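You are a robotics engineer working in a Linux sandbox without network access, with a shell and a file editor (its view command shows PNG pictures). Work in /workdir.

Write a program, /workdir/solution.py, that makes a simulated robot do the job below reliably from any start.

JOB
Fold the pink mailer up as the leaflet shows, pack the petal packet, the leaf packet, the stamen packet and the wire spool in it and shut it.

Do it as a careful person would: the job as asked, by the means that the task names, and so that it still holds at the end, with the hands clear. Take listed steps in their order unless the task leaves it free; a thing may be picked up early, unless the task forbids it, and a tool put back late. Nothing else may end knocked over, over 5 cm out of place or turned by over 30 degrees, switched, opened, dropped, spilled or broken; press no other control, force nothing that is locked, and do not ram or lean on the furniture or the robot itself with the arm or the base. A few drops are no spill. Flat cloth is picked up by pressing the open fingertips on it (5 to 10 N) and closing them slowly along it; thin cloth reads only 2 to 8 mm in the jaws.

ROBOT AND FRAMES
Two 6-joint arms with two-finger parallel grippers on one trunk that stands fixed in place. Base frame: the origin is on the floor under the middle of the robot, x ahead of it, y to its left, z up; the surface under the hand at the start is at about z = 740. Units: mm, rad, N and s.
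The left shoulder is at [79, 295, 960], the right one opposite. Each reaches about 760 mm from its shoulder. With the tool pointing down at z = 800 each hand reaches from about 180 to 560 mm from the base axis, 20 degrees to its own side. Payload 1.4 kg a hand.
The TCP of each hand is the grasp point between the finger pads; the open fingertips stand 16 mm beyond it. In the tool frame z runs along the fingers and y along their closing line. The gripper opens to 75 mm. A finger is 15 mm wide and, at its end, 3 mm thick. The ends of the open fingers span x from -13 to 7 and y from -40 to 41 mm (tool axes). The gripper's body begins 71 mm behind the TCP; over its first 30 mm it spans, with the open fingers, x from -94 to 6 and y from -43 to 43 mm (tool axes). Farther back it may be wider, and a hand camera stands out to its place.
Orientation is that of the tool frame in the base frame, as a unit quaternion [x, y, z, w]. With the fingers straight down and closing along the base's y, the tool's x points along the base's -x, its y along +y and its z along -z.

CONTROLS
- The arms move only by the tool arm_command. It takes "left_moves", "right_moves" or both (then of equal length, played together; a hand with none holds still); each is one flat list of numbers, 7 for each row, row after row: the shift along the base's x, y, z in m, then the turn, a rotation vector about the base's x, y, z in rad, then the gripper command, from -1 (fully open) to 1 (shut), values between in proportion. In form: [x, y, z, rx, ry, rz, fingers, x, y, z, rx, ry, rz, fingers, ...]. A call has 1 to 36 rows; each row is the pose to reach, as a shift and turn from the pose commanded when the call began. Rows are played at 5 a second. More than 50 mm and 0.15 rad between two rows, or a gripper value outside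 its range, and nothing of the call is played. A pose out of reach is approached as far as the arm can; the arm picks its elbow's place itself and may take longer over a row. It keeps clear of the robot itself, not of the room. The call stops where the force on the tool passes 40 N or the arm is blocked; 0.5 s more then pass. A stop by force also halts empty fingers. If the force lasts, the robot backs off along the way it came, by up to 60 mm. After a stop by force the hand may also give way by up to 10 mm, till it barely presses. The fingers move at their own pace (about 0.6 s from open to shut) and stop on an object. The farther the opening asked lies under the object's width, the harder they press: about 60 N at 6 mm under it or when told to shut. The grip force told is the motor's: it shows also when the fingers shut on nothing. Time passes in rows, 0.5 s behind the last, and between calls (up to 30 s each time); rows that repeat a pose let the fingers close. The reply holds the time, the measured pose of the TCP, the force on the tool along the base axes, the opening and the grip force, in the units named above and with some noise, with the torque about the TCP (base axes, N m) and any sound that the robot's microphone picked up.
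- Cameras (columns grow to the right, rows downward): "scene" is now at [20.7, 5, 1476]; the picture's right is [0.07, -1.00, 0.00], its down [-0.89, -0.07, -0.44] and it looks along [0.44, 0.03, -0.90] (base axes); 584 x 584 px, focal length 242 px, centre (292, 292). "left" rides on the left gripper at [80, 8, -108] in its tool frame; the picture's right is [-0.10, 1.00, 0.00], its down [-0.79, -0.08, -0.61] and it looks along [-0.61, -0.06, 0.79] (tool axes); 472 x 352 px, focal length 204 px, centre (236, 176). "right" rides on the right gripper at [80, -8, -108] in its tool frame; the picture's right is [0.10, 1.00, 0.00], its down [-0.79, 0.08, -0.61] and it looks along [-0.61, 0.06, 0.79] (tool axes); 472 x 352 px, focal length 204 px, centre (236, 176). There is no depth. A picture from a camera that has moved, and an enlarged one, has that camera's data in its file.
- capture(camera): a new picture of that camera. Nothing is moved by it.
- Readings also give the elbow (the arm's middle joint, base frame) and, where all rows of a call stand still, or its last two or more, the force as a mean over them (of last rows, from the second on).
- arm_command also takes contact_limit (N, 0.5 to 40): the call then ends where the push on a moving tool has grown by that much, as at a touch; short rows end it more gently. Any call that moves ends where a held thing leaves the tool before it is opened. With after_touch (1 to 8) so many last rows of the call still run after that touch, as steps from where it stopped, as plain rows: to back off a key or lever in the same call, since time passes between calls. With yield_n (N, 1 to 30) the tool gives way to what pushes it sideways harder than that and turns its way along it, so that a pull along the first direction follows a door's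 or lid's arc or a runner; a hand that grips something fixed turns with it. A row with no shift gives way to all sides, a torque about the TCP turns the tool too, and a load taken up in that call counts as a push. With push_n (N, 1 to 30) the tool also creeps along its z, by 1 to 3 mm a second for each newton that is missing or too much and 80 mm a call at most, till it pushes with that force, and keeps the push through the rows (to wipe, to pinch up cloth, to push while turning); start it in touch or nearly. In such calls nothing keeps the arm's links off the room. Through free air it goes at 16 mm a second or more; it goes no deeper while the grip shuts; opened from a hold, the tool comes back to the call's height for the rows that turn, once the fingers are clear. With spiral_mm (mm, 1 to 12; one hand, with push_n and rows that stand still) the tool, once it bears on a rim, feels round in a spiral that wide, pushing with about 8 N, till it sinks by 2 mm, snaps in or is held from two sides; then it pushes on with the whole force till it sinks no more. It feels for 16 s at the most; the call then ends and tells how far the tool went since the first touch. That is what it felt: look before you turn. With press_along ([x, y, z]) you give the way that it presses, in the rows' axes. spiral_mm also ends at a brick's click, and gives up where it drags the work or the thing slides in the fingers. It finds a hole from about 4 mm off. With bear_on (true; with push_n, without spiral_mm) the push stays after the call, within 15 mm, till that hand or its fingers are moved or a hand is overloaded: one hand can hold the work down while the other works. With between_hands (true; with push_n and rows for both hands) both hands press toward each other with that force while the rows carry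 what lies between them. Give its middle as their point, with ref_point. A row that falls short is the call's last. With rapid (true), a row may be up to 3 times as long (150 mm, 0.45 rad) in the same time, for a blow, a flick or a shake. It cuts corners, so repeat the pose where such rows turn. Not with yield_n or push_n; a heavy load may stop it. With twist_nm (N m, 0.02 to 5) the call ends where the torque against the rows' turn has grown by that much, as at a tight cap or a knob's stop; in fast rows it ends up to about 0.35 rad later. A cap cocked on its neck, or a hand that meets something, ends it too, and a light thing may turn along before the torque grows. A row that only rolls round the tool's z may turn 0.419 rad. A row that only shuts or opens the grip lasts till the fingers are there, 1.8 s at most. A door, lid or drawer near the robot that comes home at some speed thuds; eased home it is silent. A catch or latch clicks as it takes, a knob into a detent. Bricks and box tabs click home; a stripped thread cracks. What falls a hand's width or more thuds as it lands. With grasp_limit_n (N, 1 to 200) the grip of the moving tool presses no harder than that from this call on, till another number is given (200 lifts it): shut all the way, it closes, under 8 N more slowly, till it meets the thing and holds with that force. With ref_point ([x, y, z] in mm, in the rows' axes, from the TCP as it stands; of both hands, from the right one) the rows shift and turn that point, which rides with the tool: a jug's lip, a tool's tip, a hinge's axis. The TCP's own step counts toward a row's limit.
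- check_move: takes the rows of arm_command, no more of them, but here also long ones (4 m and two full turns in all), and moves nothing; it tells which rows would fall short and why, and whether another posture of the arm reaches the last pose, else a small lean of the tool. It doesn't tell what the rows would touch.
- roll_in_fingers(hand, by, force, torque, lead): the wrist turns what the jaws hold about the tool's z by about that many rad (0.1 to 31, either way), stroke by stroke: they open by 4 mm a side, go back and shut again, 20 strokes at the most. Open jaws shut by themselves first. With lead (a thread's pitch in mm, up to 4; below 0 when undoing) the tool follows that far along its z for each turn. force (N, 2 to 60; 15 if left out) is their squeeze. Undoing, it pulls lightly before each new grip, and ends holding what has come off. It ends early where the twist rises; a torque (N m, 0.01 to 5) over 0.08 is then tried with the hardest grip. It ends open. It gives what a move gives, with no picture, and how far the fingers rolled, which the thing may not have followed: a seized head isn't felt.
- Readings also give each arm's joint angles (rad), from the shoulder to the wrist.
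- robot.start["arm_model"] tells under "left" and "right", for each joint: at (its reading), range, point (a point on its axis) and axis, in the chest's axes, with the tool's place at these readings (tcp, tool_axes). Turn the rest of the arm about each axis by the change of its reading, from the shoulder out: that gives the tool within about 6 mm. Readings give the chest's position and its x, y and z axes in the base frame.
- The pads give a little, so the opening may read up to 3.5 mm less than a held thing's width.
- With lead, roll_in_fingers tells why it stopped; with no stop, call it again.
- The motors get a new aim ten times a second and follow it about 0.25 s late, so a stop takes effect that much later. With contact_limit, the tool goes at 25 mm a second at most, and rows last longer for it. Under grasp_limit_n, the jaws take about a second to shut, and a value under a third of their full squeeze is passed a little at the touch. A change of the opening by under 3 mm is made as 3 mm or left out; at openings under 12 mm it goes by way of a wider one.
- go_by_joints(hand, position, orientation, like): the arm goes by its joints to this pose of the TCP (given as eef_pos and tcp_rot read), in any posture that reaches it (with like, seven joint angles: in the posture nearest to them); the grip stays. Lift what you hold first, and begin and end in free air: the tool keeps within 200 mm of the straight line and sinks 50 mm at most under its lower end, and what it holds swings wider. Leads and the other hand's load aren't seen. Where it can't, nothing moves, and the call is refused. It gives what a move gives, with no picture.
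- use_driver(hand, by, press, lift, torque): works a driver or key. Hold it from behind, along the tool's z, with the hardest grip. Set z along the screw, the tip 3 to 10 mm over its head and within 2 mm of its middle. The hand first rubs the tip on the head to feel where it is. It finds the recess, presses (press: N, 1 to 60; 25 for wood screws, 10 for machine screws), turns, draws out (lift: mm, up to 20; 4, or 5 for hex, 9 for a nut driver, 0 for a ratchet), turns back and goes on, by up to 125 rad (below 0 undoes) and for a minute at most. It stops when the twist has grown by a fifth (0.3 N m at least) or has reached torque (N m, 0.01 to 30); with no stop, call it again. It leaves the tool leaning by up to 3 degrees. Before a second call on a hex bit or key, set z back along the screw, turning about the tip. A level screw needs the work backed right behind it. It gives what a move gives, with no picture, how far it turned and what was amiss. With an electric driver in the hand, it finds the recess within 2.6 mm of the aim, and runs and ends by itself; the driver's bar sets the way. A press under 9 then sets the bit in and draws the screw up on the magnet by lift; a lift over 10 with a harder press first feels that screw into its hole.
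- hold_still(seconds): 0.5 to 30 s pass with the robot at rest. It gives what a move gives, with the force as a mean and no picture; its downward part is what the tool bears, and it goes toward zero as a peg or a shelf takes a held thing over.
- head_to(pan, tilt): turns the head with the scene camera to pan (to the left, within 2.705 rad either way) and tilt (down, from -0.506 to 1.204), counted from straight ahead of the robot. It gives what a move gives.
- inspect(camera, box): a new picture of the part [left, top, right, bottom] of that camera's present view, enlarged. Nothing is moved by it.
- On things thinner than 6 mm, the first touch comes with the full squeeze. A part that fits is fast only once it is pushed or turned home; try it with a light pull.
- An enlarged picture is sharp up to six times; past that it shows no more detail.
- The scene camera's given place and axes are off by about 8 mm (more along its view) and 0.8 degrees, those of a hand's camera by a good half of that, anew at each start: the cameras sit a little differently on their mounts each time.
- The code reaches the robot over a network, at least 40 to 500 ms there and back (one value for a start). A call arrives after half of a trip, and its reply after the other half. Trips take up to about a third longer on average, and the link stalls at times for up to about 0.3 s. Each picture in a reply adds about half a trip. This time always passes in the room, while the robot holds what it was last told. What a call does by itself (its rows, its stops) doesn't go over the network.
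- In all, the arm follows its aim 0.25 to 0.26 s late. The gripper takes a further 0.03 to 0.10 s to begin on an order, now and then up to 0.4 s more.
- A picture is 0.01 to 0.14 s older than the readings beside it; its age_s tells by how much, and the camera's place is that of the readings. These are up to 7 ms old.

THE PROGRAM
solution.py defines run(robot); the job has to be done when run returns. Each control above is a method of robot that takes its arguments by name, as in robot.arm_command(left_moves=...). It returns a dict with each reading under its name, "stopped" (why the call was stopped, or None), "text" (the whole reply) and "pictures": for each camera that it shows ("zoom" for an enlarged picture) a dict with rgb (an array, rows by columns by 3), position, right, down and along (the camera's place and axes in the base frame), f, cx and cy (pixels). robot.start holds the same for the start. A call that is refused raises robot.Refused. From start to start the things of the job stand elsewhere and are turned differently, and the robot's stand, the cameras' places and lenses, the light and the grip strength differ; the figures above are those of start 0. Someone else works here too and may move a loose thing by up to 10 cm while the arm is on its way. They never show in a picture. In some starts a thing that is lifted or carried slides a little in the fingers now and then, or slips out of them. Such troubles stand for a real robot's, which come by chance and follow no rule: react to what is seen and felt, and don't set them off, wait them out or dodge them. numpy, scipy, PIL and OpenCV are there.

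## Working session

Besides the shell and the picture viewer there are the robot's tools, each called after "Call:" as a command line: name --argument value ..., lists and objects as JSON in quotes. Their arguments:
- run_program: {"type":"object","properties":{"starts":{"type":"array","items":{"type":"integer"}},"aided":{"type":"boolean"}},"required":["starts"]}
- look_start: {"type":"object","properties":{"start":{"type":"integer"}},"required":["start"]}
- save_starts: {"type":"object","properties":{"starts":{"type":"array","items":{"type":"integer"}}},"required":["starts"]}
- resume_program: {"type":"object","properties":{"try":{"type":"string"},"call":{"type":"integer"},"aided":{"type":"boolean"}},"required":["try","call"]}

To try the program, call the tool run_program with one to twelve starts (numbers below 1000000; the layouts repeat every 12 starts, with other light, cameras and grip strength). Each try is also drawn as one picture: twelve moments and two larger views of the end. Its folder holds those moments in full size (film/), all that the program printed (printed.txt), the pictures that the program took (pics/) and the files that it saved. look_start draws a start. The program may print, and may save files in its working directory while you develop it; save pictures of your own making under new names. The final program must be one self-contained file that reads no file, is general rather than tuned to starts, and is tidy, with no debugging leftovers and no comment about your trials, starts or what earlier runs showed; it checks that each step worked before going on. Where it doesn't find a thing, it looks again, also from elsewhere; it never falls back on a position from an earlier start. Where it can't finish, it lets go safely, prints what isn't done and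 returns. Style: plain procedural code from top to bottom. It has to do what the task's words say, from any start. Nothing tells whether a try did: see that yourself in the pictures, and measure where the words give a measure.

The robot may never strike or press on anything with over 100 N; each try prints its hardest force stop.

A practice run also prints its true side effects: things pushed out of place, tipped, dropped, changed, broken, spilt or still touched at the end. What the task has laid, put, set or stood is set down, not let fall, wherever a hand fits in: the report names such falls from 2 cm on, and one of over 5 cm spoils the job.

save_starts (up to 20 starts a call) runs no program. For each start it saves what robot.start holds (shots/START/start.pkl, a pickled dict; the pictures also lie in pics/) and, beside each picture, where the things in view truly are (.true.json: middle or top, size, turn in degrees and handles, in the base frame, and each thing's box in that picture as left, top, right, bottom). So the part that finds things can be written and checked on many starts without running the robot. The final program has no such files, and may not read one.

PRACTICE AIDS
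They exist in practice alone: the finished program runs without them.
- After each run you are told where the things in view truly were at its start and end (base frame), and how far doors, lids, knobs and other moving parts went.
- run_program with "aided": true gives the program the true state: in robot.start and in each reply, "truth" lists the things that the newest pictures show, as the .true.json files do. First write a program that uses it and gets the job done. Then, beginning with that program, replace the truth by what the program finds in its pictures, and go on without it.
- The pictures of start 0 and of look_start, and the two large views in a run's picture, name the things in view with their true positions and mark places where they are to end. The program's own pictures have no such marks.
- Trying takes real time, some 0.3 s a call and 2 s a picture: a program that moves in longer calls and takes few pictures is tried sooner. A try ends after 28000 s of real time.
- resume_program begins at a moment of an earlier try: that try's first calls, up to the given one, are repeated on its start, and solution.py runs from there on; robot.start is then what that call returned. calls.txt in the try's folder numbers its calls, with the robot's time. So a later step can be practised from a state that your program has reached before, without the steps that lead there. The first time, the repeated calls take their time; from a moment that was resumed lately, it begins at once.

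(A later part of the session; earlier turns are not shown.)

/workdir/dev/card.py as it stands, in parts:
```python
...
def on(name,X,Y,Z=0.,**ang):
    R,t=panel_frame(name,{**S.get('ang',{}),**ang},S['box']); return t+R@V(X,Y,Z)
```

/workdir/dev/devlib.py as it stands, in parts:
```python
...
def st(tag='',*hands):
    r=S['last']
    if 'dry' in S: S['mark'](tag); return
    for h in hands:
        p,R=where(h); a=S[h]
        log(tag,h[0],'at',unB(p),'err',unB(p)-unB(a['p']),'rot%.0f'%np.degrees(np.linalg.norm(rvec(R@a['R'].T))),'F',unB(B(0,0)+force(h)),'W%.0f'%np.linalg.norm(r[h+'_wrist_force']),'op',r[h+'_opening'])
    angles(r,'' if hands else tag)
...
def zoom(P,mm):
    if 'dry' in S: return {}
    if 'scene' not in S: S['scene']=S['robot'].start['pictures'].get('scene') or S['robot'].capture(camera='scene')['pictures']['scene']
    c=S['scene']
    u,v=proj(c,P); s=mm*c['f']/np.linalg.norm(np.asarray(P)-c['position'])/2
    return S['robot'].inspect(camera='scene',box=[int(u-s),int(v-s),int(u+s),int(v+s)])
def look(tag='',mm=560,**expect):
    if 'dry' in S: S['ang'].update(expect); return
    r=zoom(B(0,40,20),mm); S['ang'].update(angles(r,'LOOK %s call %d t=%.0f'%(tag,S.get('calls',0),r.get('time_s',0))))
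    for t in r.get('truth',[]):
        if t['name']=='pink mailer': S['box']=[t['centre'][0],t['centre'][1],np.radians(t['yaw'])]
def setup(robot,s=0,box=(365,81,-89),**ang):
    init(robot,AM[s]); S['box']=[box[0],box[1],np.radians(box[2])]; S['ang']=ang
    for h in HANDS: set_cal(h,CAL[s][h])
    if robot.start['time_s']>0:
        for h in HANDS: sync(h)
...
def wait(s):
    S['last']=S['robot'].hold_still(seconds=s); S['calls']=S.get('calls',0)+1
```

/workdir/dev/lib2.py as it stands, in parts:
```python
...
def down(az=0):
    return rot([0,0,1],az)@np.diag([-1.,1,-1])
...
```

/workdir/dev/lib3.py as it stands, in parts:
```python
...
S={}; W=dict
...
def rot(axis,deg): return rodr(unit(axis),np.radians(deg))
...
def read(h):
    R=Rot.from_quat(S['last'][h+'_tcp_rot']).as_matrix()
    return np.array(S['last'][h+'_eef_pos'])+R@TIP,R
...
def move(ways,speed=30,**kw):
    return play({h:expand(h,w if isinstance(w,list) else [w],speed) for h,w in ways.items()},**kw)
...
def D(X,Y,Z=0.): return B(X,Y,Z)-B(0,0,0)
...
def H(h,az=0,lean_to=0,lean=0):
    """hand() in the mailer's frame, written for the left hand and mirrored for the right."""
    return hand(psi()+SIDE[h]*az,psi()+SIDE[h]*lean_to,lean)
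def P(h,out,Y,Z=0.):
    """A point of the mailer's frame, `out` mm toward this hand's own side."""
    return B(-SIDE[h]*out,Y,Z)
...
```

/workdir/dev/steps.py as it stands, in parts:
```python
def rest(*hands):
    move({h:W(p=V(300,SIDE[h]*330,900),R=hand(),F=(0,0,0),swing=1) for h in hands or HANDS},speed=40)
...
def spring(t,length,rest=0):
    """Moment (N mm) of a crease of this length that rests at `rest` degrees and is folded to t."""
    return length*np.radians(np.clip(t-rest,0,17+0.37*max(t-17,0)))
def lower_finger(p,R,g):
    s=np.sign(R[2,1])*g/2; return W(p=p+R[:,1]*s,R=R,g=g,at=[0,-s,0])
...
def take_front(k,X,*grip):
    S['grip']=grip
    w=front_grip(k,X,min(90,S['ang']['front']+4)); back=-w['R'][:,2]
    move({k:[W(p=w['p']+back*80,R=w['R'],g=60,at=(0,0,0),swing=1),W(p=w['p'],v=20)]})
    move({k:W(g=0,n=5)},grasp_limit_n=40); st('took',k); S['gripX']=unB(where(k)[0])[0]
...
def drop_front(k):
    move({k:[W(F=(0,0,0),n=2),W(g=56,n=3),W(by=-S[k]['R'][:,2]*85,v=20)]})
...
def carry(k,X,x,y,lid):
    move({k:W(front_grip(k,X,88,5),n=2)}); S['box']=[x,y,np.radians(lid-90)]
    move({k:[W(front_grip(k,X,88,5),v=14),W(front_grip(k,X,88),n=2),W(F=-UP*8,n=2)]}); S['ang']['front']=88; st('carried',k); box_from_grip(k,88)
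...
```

View /workdir/v.png

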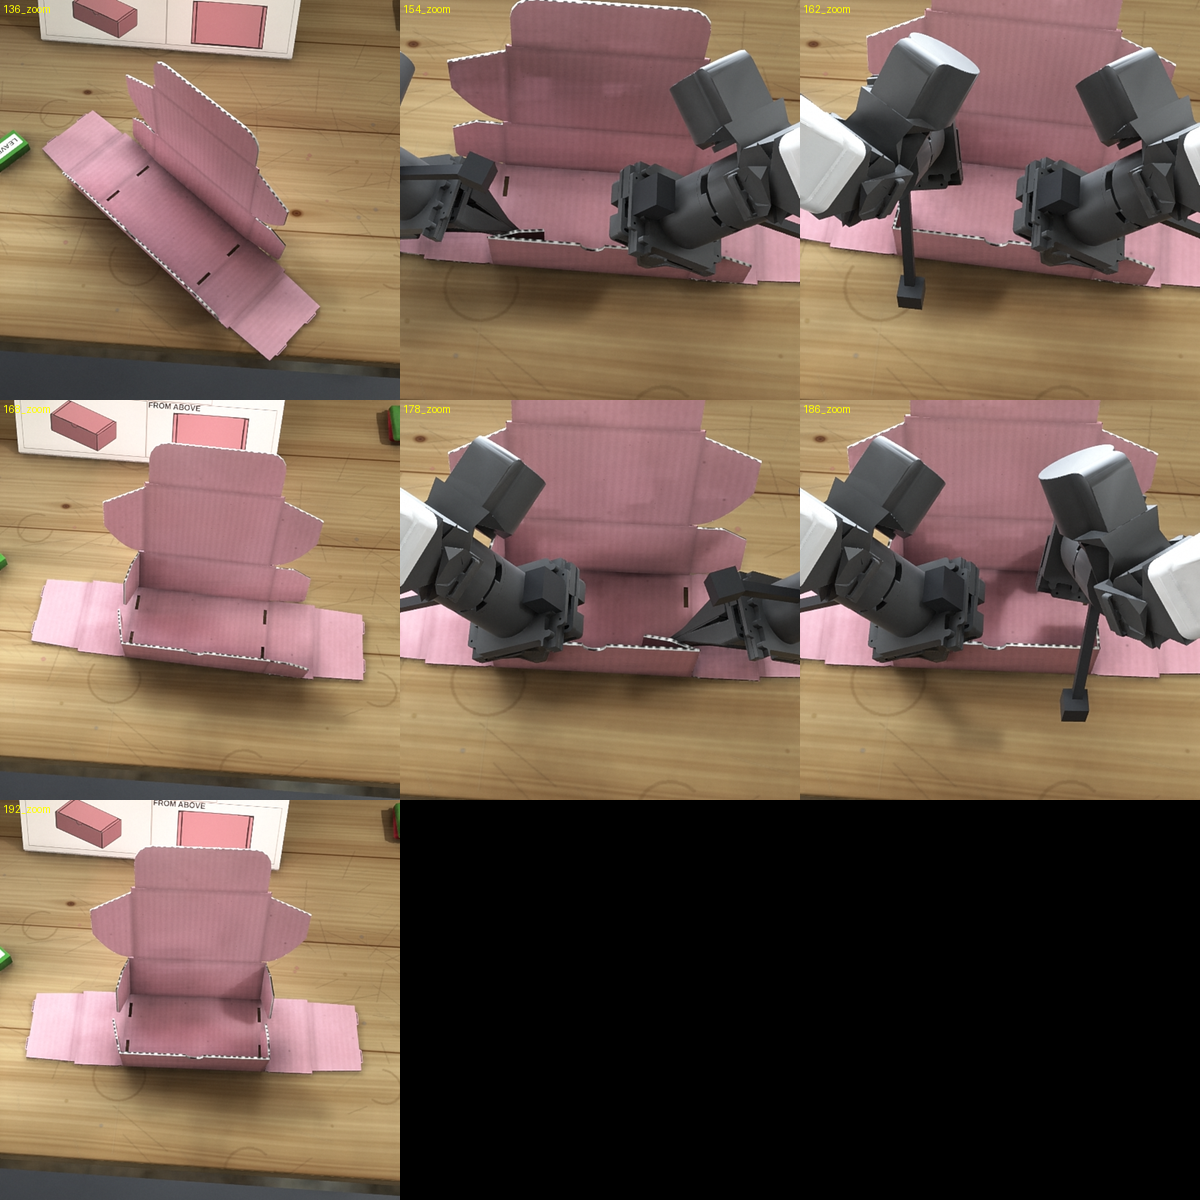

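```bash
cd /workdir/dev; tail -1 ../runs/027_start0/calls.txt
python3 - <<'E'
s=open('steps.py').read()
s+='''def finger(p,R,g,toward):
    """Way point that brings the tip of the finger lying most toward `toward` to p."""
    s=np.sign(R[:,1]@toward)*g/2; return W(p=p-R[:,1]*s,R=R,g=g,at=[0,s,0])
def side_wall(h):
    k=OTHER[h]; s=-SIDE[h]; X=-s*25; e=h[0].upper(); Y=-8
    take_front(k,X,-90*SIDE[k],90*SIDE[k],35); carry(k,X,400,0,0); down=W(p=S[k]['p'],R=S[k]['R'])
    Rs=H(h,0,90,68); tilt=rot(D(0,-s),7.5); edge=P(k,98,0)
    move({h:[W(lower_finger(P(h,250,Y,70),Rs,75),swing=1),W(lower_finger(P(h,245,Y,8),Rs,75),v=20)],k:[W(F=(0,0,0),n=2),W(p=edge+tilt@(down['p']-edge),R=tilt@down['R'],n=5)]}); st('ready',h,k)
    move({h:W(lower_finger(P(h,195,Y,10),Rs,75),v=12,ang={'skip':1})})
    move({k:[W(down,n=5),W(F=-UP*12,n=3)]}); st('under',h,k)
    def at(o,t,i,r,off):
        a={'outer'+e:o,'top'+e:t,'inner'+e:i}; p=on('inner'+e,s*r,Y,0,**a); n=on('inner'+e,s*r,Y,1,**a)-p
        return p-n*off,n,a
    def lift(ts,rest=0):
        out=[]
        for t in ts:
            p,n,a=at(min(t,90),max(t-90,0),0,195,3); out.append(W(lower_finger(p,Rs,75),F=n*spring(t,115,rest)/97,v=12,ang=a))
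        return out
    for ts in((20,35,50),(65,80,90,110)): move({h:lift(ts)}); st(ts[-1],h)
    zoom(P(h,80,0,50),300); wait(3)
    move({h:lift((80,60),50)+[W(by=D(s*60,0,0),F=(0,0,0),ang={'outer'+e:48})]}); st('off',h); S['ang']['outer'+e]=48
    def over(steps):
        out=[]
        for o,t,i,g,out_lean,F in steps:
            p,n,a=at(o,t,i,207,4); R=rot(D(0,s),out_lean)@H(h,0,180,35)
            out.append(W(finger(p,R,g,D(-s,0)),F=n*F,v=10,ang=a))
        return out
    w=over([(38,0,0,52,38,0)])[0]
    move({h:[W(w,by=D(s*45,0,10),swing=1,v=25,ang={}),W(w,v=15,ang={})]},grasp_limit_n=200); st('ready',h)
    for steps in([(55,0,0,52,32,.3),(72,0,0,52,22,.6),(90,0,0,52,12,1)],[(90,25,15,52,5,2),(90,45,30,52,0,2),(90,60,45,52,0,2)],[(90,75,50,52,0,2),(90,85,55,44,0,2),(90,90,65,34,0,2)],[(90,90,78,26,0,2)]):
        move({h:over(steps)}); st(steps[-1][:3],h); zoom(P(h,80,0,50),300)
    move({h:W(p=P(h,95,Y,24),g=0,F=(0,0,0),at=(0,0,0),n=6,ang={'skip':1})},grasp_limit_n=40); st('pinch',h); zoom(P(h,80,0,50),300)
    move({h:[W(F=-UP*12,n=4,ang={'skip':1}),W(n=4)]}); st('press',h); S['ang'].update({'outer'+e:90,'top'+e:90,'inner'+e:90})
    move({h:[W(F=(0,0,0),n=2),W(g=45,n=3),W(by=-S[h]['R'][:,2]*75,v=20)]}); st('off',h)
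    drop_front(k)
'''
open('steps.py','w').write(s)
E
cat > e17.py <<'E'
def run(robot):
    setup(robot,box=(402,3,-88),front=80,back=68,lid=6,wingR=10,wingL=16,backearL=77,backearR=81,frontearL=75,frontearR=92); S['watch']=['back']
    if 'dry' in S: rest(); st('rest')
    side_wall('right'); rest(); look('sideR',front=80)
E
./mk.sh lib3.py cal_const.py card.py devlib.py steps.py e17.py; python3 dry.py | sed "s/'//g" | grep -v '{}'
```

```text
149 393.3 s inspect
took t=10 n=3 {l front/fing: -25}
carried t=13 n=5 {l front/fing: -25}
    box from grip [399.9  -0.  -90. ]
ready t=18 n=6 {l front/fing: -25}
under t=22 n=8 {l front/fing: -25}
50 t=26 n=9 {r innerR/fing: -13}
(90, 0, 0) t=46 n=13 {r innerR/fing: -8}
(90, 60, 45) t=49 n=14 {hands: 24}
(90, 90, 65) t=51 n=15 {hands: 22}
(90, 90, 78) t=52 n=16 {hands: 30}
pinch t=54 n=17 {hands: 30}
press t=57 n=18 {hands: 32, r frontearR/fing: -18}
off t=60 n=19 {r outerR/fing: -27, r topR/fing: -3, r innerR/fing: -27, r frontearR/fing: -18, hands: 32}
end t=67 n=21 {l front/fing: -25, hands: 39}
```

```bash
cd /workdir; ls dev; wc -l dev/*.py
```

```text
a2.py
a3.py
a4.py
a5.py
a6.py
a7.py
a8.py
a9.py
cal.pkl
cal_const.py
card.py
devlib.py
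dry.py
e1.py
e10.py
e11.py
e12.py
e13.py
e14.py
e15.py
e16.py
e17.py
e2.py
e3.py
e4.py
e5.py
e6.py
e7.py
e8.py
e9.py
geo.py
kin.py
lg.sh
lib0.py
lib1.py
lib2.py
lib3.py
mk.sh
mont.py
o1.txt
o2.txt
opt.py
plot.py
steps.py
t1.py
t2.py
t3.py
t4.py
vis0.py
   20 dev/a2.py
   15 dev/a3.py
   17 dev/a4.py
   10 dev/a5.py
   16 dev/a6.py
   12 dev/a7.py
   31 dev/a8.py
   39 dev/a9.py
    2 dev/cal_const.py
   19 dev/card.py
   40 dev/devlib.py
   49 dev/dry.py
   21 dev/e1.py
   29 dev/e10.py
   10 dev/e11.py
   25 dev/e12.py
    4 dev/e13.py
    5 dev/e14.py
    4 dev/e15.py
    6 dev/e16.py
    4 dev/e17.py
   21 dev/e2.py
   21 dev/e3.py
   14 dev/e4.py
   29 dev/e5.py
   18 dev/e6.py
   14 dev/e7.py
   19 dev/e8.py
    7 dev/e9.py
   77 dev/geo.py
   27 dev/kin.py
   64 dev/lib0.py
  125 dev/lib1.py
  166 dev/lib2.py
  167 dev/lib3.py
   19 dev/mont.py
   55 dev/opt.py
   17 dev/plot.py
  155 dev/steps.py
   15 dev/t1.py
   13 dev/t2.py
   12 dev/t3.py
   15 dev/t4.py
   55 dev/vis0.py
 1503 total
```

```bash
cd /workdir/dev; cat lib3.py card.py devlib.py
```

```text
import numpy as np, cv2
from scipy.spatial.transform import Rotation as Rot
np.set_printoptions(precision=1, suppress=True, linewidth=200)
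TABLE=740.0
TIP=np.array([0,0,16.0]); UP=np.array([0,0,1.0])
HANDS=('left','right'); SIDE={'left':1,'right':-1}; OTHER={'left':'right','right':'left'}
KP=np.array([80,80,80,10,10,10.])
BAND=np.array([5.5,20,14.5,12,12,11.5])/1000
BIAS=np.array([0,-2,-2,0,0,0])/1000
FLEX=0.125/KP; BACK=-0.0017
J6=[0,1,3,4,5,6]
S={}; W=dict
LOG=open('log.txt','w') if __name__!='__main__' else None
class Stop(Exception): pass
def log(*a): print(*a,file=LOG,flush=True)
def V(*a): return np.array(a,float)
def unit(v): v=np.asarray(v,float); return v/np.linalg.norm(v)
def wrap(a,period=360): return (a+period/2)%period-period/2
def rodr(a,t):
    K=np.array([[0,-a[2],a[1]],[a[2],0,-a[0]],[-a[1],a[0],0]]); return np.eye(3)+np.sin(t)*K+(1-np.cos(t))*K@K
def rot(axis,deg): return rodr(unit(axis),np.radians(deg))
def rvec(R): return Rot.from_matrix(R).as_rotvec()
def cs(deg): return V(np.cos(np.radians(deg)),np.sin(np.radians(deg)),0)
def frame(z,y):
    z=unit(z); y=np.asarray(y,float); y=unit(y-z*(y@z)); return np.column_stack([np.cross(y,z),y,z])
def hand(az=0,lean_to=0,lean=0):
    return rot(cs(lean_to+90),lean)@rot(UP,az)@np.diag([-1.,1,-1])
def arm_model(start,h):
    m=start['arm_model'][h]
    return dict(at=np.array(m['at'])[J6],rng=np.clip(np.array(m['range'])[J6]+[.06,-.06],[[-9],[-9],[.3],[-9],[-9],[-9]],9),pt=np.array(m['point'])[J6]+[0,0,960.],
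                ax=np.array([unit(m['axis'][j]) for j in J6]),tcp=np.array(m['tcp'])+[0,0,960.],R=Rot.from_matrix(np.array(m['tool_axes']).T).as_matrix())
def fk(m,q,jac=False):
    R=np.eye(3); t=np.zeros(3); ax=[]; pt=[]
    for j in range(6):
        ax.append(R@m['ax'][j]); pt.append(R@m['pt'][j]+t)
        Rj=rodr(m['ax'][j],q[j]-m['at'][j])
        t=t+R@(m['pt'][j]-Rj@m['pt'][j]); R=R@Rj
    Rt=R@m['R']; p=R@m['tcp']+t+Rt@TIP
    if not jac: return p,Rt
    ax=np.array(ax); pt=np.array(pt)
    return p,Rt,np.vstack([np.cross(ax,p-pt).T,ax.T]),pt
def ik(m,p,R,q):
    """Joint angles for a tip pose; at a joint limit the hand's lean gives way before its place does."""
    q=np.array(q,float); w=V(1,1,1,40,40,40); lo,hi=m['rng'].T
    for _ in range(80):
        pp,RR,J,_=fk(m,q,True)
        e=np.r_[p-pp,rvec(R@RR.T)]*w; J=J*w[:,None]; pull=J.T@e
        J=J*~(((q<=lo)&(pull<0))|((q>=hi)&(pull>0)))
        d=np.linalg.solve(J.T@J+(1+e@e/20)*np.eye(6),J.T@e)
        if np.abs(d).max()<2e-5: break
        q=np.clip(q+d*min(1,0.3/np.abs(d).max()),lo,hi)
    return q,np.linalg.norm(e[:3]),np.degrees(np.linalg.norm(e[3:])/40)
def solve(h,p,R):
    m=S[h]['t']; tries=[]
    for roll in(0,-1.5,1.5):
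        tries.append(ik(m,p,R,V(m['at'][0],.3,1.6,1.0,1.57,roll)))
        if tries[-1][1]+tries[-1][2]<.2: break
    return min(tries,key=lambda t:t[1]+t[2])
def grav(m,q):
    p,R,J,pt=fk(m,q,True); ax=J[3:].T
    com=np.array([(pt[1]+pt[2])/2,(pt[2]+pt[3])/2,(pt[3]+pt[4])/2,(pt[4]+pt[5])/2,pt[5]+R@[0,0,45]]); w=np.array([1.4,1.0,.45,.4,.75])*9.81/1000
    arm=np.array([(w[max(j-1,0):,None]*(com[max(j-1,0):]-pt[j])).sum(0) for j in range(6)])
    return ax[:,1]*arm[:,0]-ax[:,0]*arm[:,1]
def true_model(m,x):
    x=np.array(x); Rb=Rot.from_rotvec(x[15:18]).as_matrix(); o=m['pt'][0]
    return dict(at=m['at']-x[:6],rng=m['rng'],pt=(m['pt']-o)@Rb.T+o+x[12:15],ax=m['ax']@Rb.T,tcp=Rb@(m['tcp']-o)+o+x[12:15],R=Rb@m['R'])
def read(h):
    R=Rot.from_quat(S['last'][h+'_tcp_rot']).as_matrix()
    return np.array(S['last'][h+'_eef_pos'])+R@TIP,R
def joints(h): return np.array(S['last'][h+'_joint angles'])[J6]
def link_angles(h):
    a=S[h]; q=joints(h); return q+FLEX*grav(a['m'],q)+BACK*a['s']
def where(h): return fk(S[h]['t'],link_angles(h))
def set_cal(h,x):
    a=S[h]; a['t']=true_model(a['m'],x); a['x']=np.array(x); a['qd']=link_angles(h); a['p'],a['R']=where(h)
def init(robot,model=None):
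    S['robot']=robot; S['last']=robot.start
    for h in HANDS:
        S[h]=dict(m=arm_model(model or robot.start,h),qc=joints(h),cmd=read(h),g=robot.start[h+'_opening'],F=V(0,0,0),at=V(0,0,0),s=np.zeros(6),off=np.zeros(6))
        set_cal(h,np.zeros(18))
def expand(h,way,speed):
    a=S[h]; out=[]; p0,R0,g0,F0,q,at=a['p'],a['R'],a['g'],a['F'],a['qd'],a['at']
    for w in way:
        p,R,g,F=np.asarray(w.get('p',p0),float)+w.get('by',0),w.get('R',R0),w.get('g',g0),np.asarray(w.get('F',F0),float)
        at=np.asarray(w.get('at',at),float); rv=rvec(R@R0.T); sp=w.get('v',speed); q0=q
        turn=np.linalg.norm(rv)
        if w.get('swing'): q1=solve(h,p,R)[0]; turn=max(turn,np.abs(q1-q0).max()); a['off']=np.zeros(6)
        n=w.get('n') or int(max(1,np.ceil(np.linalg.norm(p-p0)/sp),np.ceil(turn/min(0.13,sp*0.008))))
        ts=list(np.arange(1,n+1)/n)
        if w is way[-1] and 'n' not in w and np.linalg.norm(p-p0)/n+200*turn/n>8: ts[-1:]=1-V(.4,.12,0)/n
        for t in ts:
            k=t*n; pk,Rk=p0+(p-p0)*t,Rot.from_rotvec(rv*t).as_matrix()@R0
            if w.get('swing') and t<1: q=q0+(q1-q0)*t; Rk=fk(a['t'],q)[1]
            q,e,er=ik(a['t'],pk,Rk,q)
            if e>2 or er>4 and (t==1 or not w.get('swing')): log('UNREACHABLE',h,pk,round(e),round(er),q*10); assert e<25
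            out.append(dict(qd=q,p=pk,R=Rk,g=g,at=at,F=F0+(F-F0)*k/n))
        p0,R0,g0,F0=p,R,g,F
    return out
def compensate(h,rows):
    a=S[h]; q=a['qd']; s=a['s'].copy(); m=a['m']
    for r in rows:
        s=np.clip(s+(r['qd']-q)/0.0015,-1,1); q=r['qd']
        J=fk(m,q,True)[2]
        r['s']=s; r['qc']=np.clip(q+a['off']-FLEX*grav(m,q)+s*(BAND-BACK)+BIAS+J.T@np.r_[r['F'],np.cross(r['R']@r['at'],r['F'])]/1000*(1/KP+FLEX),m['rng'][:,0]-0.05,m['rng'][:,1]+0.05)
def tcp(c): return c[0]-c[1]@TIP
def play(rows,**kw):
    n=max(len(v) for v in rows.values())
    for h in rows: rows[h]+=[dict(rows[h][-1]) for _ in range(n-len(rows[h]))]; compensate(h,rows[h])
    fine={h:[] for h in rows}
    for i in range(n):
        prev={h:(fine[h][-1] if fine[h] else S[h]) for h in rows}; k=1
        for h in rows:
            c=rows[h][i]['cmd']=fk(S[h]['m'],rows[h][i]['qc'])
            k=max(k,np.linalg.norm(tcp(c)-tcp(prev[h]['cmd']))/46,np.linalg.norm(rvec(c[1]@prev[h]['cmd'][1].T))/0.14)
        k=int(np.ceil(k))
        for h in rows:
            for j in range(1,k):
                qc=prev[h]['qc']+(rows[h][i]['qc']-prev[h]['qc'])*j/k
                fine[h].append(dict(rows[h][i],qc=qc,cmd=fk(S[h]['m'],qc)))
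            fine[h].append(rows[h][i])
    for i in range(0,len(fine[h]),36):
        args={}
        for h in rows:
            c0=S[h]['cmd']
            args[h+'_moves']=[float(x) for r in fine[h][i:i+36] for x in [*(tcp(r['cmd'])-tcp(c0))/1000,*rvec(r['cmd'][1]@c0[1].T),np.clip(1-2*r['g']/75,-1,1)]]
        if 'dry' in S: S['dry']({h:fine[h][i:i+36] for h in rows})
        r=S['last']=S['robot'].arm_command(**args,**kw); S['calls']=S.get('calls',0)+1
        for h in rows: S[h].update(fine[h][i:i+36][-1])
        extra=[l for l in r['text'].splitlines() if not l.startswith(('time_s','left_','right_','chest','head pan','left joints','right joints','stops so far'))]
        if extra: log('NOTE',r['time_s'],extra)
        if r.get('stopped') or any('short' in l or 'reach' in l for l in extra):
            for h in HANDS: sync(h)
            raise Stop(r.get('stopped'))
    return r
def move(ways,speed=30,**kw):
    return play({h:expand(h,w if isinstance(w,list) else [w],speed) for h,w in ways.items()},**kw)
def settle(*hands,tol=1.0):
    for _ in range(3):
        todo=[h for h in hands if np.linalg.norm(where(h)[0]-fk(S[h]['t'],S[h]['qd'])[0])>tol]
        if 'dbg' in S: log('   settle',[where(h)[0]-S[h]['p'] for h in hands])
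        if not todo: return
        for h in todo:
            a=S[h]; e=a['qd']-link_angles(h); big=np.abs(e)>0.0012
            a['off']=a['off']+np.clip(e,-.015,.015)*(big&(e*a['s']>0)); a['s']=np.where(big,np.sign(e),a['s'])
        move({h:W(n=1) for h in todo})
def force(h):
    a=S[h]; q=joints(h); J=fk(a['m'],q,True)[2][:3]/1000
    w=1/(KP*BAND)
    return np.linalg.lstsq(J.T*w[:,None],(a['qc']-a['off']-BIAS-a['s']*BAND-q)*KP*w,rcond=None)[0]
def proj(c,P):
    d=np.asarray(P,float)-c['position']; z=d@c['along']
    return np.stack([c['cx']+c['f']*(d@c['right'])/z,c['cy']+c['f']*(d@c['down'])/z],-1)
def B(X,Y,Z=0.):
    x,y,a=S['box']; return V(x+X*np.cos(a)-Y*np.sin(a),y+X*np.sin(a)+Y*np.cos(a),TABLE+Z)
def D(X,Y,Z=0.): return B(X,Y,Z)-B(0,0,0)
def unB(p): return V(*[(p-B(0,0))@D(*e) for e in np.eye(3)])
def psi(): return wrap(np.degrees(S['box'][2])+90)
def H(h,az=0,lean_to=0,lean=0):
    """hand() in the mailer's frame, written for the left hand and mirrored for the right."""
    return hand(psi()+SIDE[h]*az,psi()+SIDE[h]*lean_to,lean)
def P(h,out,Y,Z=0.):
    """A point of the mailer's frame, `out` mm toward this hand's own side."""
    return B(-SIDE[h]*out,Y,Z)
def sync(h):
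    a=S[h]; p,R=read(h)
    r=S['last']=S['robot'].go_by_joints(hand=h,position=[float(v) for v in p-R@TIP],orientation=Rot.from_matrix(R).as_quat().tolist(),like=S['last'][h+'_joint angles'])
    a['cmd']=(p,R); a['qc']=ik(a['m'],p,R,joints(h))[0]; a['s']=np.zeros(6); a['off']=np.zeros(6); a['F']=V(0,0,0); set_cal(h,a['x'])
def mirrored(pts): return [(-x,y) for x,y in pts[::-1]]
def both(pts): return pts+mirrored(pts)
PANELS={'base':(None,None,None,both([(98.3,-56.5),(98.3,56.5)])),
 'front':('base',(0,-56.5),(0,-1),both([(0.1,-107.5),(7.4,-110.6),(10.5,-118),(94.8,-118),(94.8,-56.5)])),
 'back':('base',(0,56.5),(0,1),both([(94.8,56.5),(94.8,117.5),(86.8,119.5)])),
 'lid':('back',(0,119.5),(0,1),both([(86.8,119.5),(86.8,229.6)])),
 'tuck':('lid',(0,229.6),(0,1),both([(81.8,229.6),(81.8,266.5),(79.2,276),(72.2,283.6),(62,286.6)]))}
for s,k in((1,'R'),(-1,'L')):
    for name,parent,x,pts in(('outer','base',98.3,[(98.3,-57.8),(161.2,-57.8),(161.2,57.8),(98.3,57.8)]),('top','outer'+k,161.2,[(161.2,-53.8),(168,-53.8),(168,53.8),(161.2,53.8)]),
        ('inner','top'+k,168,[(168,-53.8),(227.6,-50.4),(227.6,50.4),(168,53.8)]),('frontear','front',94.8,[(94.8,-116.5),(122,-114.6),(146,-100.8),(146,-63),(142.5,-59.5),(94.8,-59.5)]),
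        ('backear','back',94.8,[(94.8,59.5),(142.5,59.5),(146,63),(146,101.3),(122,115.6),(94.8,117.5)]),('wing','lid',86.8,[(86.8,122),(99,124.6),(114.2,134.7),(126.8,149),(140.2,168.5),(140.2,203.7),(86.8,222.6)])):
        PANELS[name+k]=(parent,(s*x,0),(s,0),pts if s>0 else mirrored(pts))
def panel_frame(name,ang,box):
    parent,hinge,out,_=PANELS[name]
    if parent is None: return rodr([0,0,1],box[2]),V(box[0],box[1],TABLE+1.5)
    R,t=panel_frame(parent,ang,box); Rh=rodr([out[1],-out[0],0],np.radians(ang.get(name,0))); o=V(*hinge,0)
    return R@Rh,t+R@(o-Rh@o)
def on(name,X,Y,Z=0.,**ang):
    R,t=panel_frame(name,{**S.get('ang',{}),**ang},S['box']); return t+R@V(X,Y,Z)
SHORT={'front wall':'front','back wall':'back','lid':'lid','tuck flap':'tuck'}
for _s,_k in(('left','L'),('right','R')):
    SHORT.update({_s+' outer wall':'outer'+_k,_s+' wall top':'top'+_k,_s+' inner wall':'inner'+_k,_s+' front ear':'frontear'+_k,_s+' back ear':'backear'+_k,_s+' lid wing':'wing'+_k})
def st(tag='',*hands):
    r=S['last']
    if 'dry' in S: S['mark'](tag); return
    for h in hands:
        p,R=where(h); a=S[h]
        log(tag,h[0],'at',unB(p),'err',unB(p)-unB(a['p']),'rot%.0f'%np.degrees(np.linalg.norm(rvec(R@a['R'].T))),'F',unB(B(0,0)+force(h)),'W%.0f'%np.linalg.norm(r[h+'_wrist_force']),'op',r[h+'_opening'])
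    angles(r,'' if hands else tag)
def angles(r,tag=''):
    d={SHORT.get(t['name'].replace('pink mailer ',''),t['name']):round(t['now']) for t in r.get('truth',[]) if 'now' in t}
    old=S.setdefault('shown',{}); ch={k:v for k,v in d.items() if abs(v-old.get(k,0))>1 or k in S.get('watch',())}; old.update(ch)
    b=[(t['centre'],t['yaw'],t['tilt']) for t in r.get('truth',[]) if t['name']=='pink mailer']
    log('   ',tag,' '.join('%s=%d'%kv for kv in ch.items()),b if b!=S.get('shownb') else ''); S['shownb']=b
    return d
def zoom(P,mm):
    if 'dry' in S: return {}
    if 'scene' not in S: S['scene']=S['robot'].start['pictures'].get('scene') or S['robot'].capture(camera='scene')['pictures']['scene']
    c=S['scene']
    u,v=proj(c,P); s=mm*c['f']/np.linalg.norm(np.asarray(P)-c['position'])/2
    return S['robot'].inspect(camera='scene',box=[int(u-s),int(v-s),int(u+s),int(v+s)])
def look(tag='',mm=560,**expect):
    if 'dry' in S: S['ang'].update(expect); return
    r=zoom(B(0,40,20),mm); S['ang'].update(angles(r,'LOOK %s call %d t=%.0f'%(tag,S.get('calls',0),r.get('time_s',0))))
    for t in r.get('truth',[]):
        if t['name']=='pink mailer': S['box']=[t['centre'][0],t['centre'][1],np.radians(t['yaw'])]
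def setup(robot,s=0,box=(365,81,-89),**ang):
    init(robot,AM[s]); S['box']=[box[0],box[1],np.radians(box[2])]; S['ang']=ang
    for h in HANDS: set_cal(h,CAL[s][h])
    if robot.start['time_s']>0:
        for h in HANDS: sync(h)
def tipzoom(h,w=70):
    if 'dry' in S: return
    R=np.array([[-0.10*SIDE[h],1,0],[-.79,-.08*SIDE[h],-.61],[-.61,-.06*SIDE[h],.79]]); d=R@(V(0,0,16)-V(80,8*SIDE[h],-108)); u,v=236+204*d[0]/d[2],176+204*d[1]/d[2]
    return S['robot'].inspect(camera=h,box=[int(u-w),int(v-w/2),int(u+w),int(v+w/2)])
def je(tag,h='left'):
    a=S[h]; log(tag,'err',where(h)[0]-a['p'],'e*s',np.round((a['qd']-link_angles(h))*1000*np.sign(a['s']+1e-9)),'s',a['s'],'off',np.round(a['off']*1000))
def wait(s):
    S['last']=S['robot'].hold_still(seconds=s); S['calls']=S.get('calls',0)+1
```

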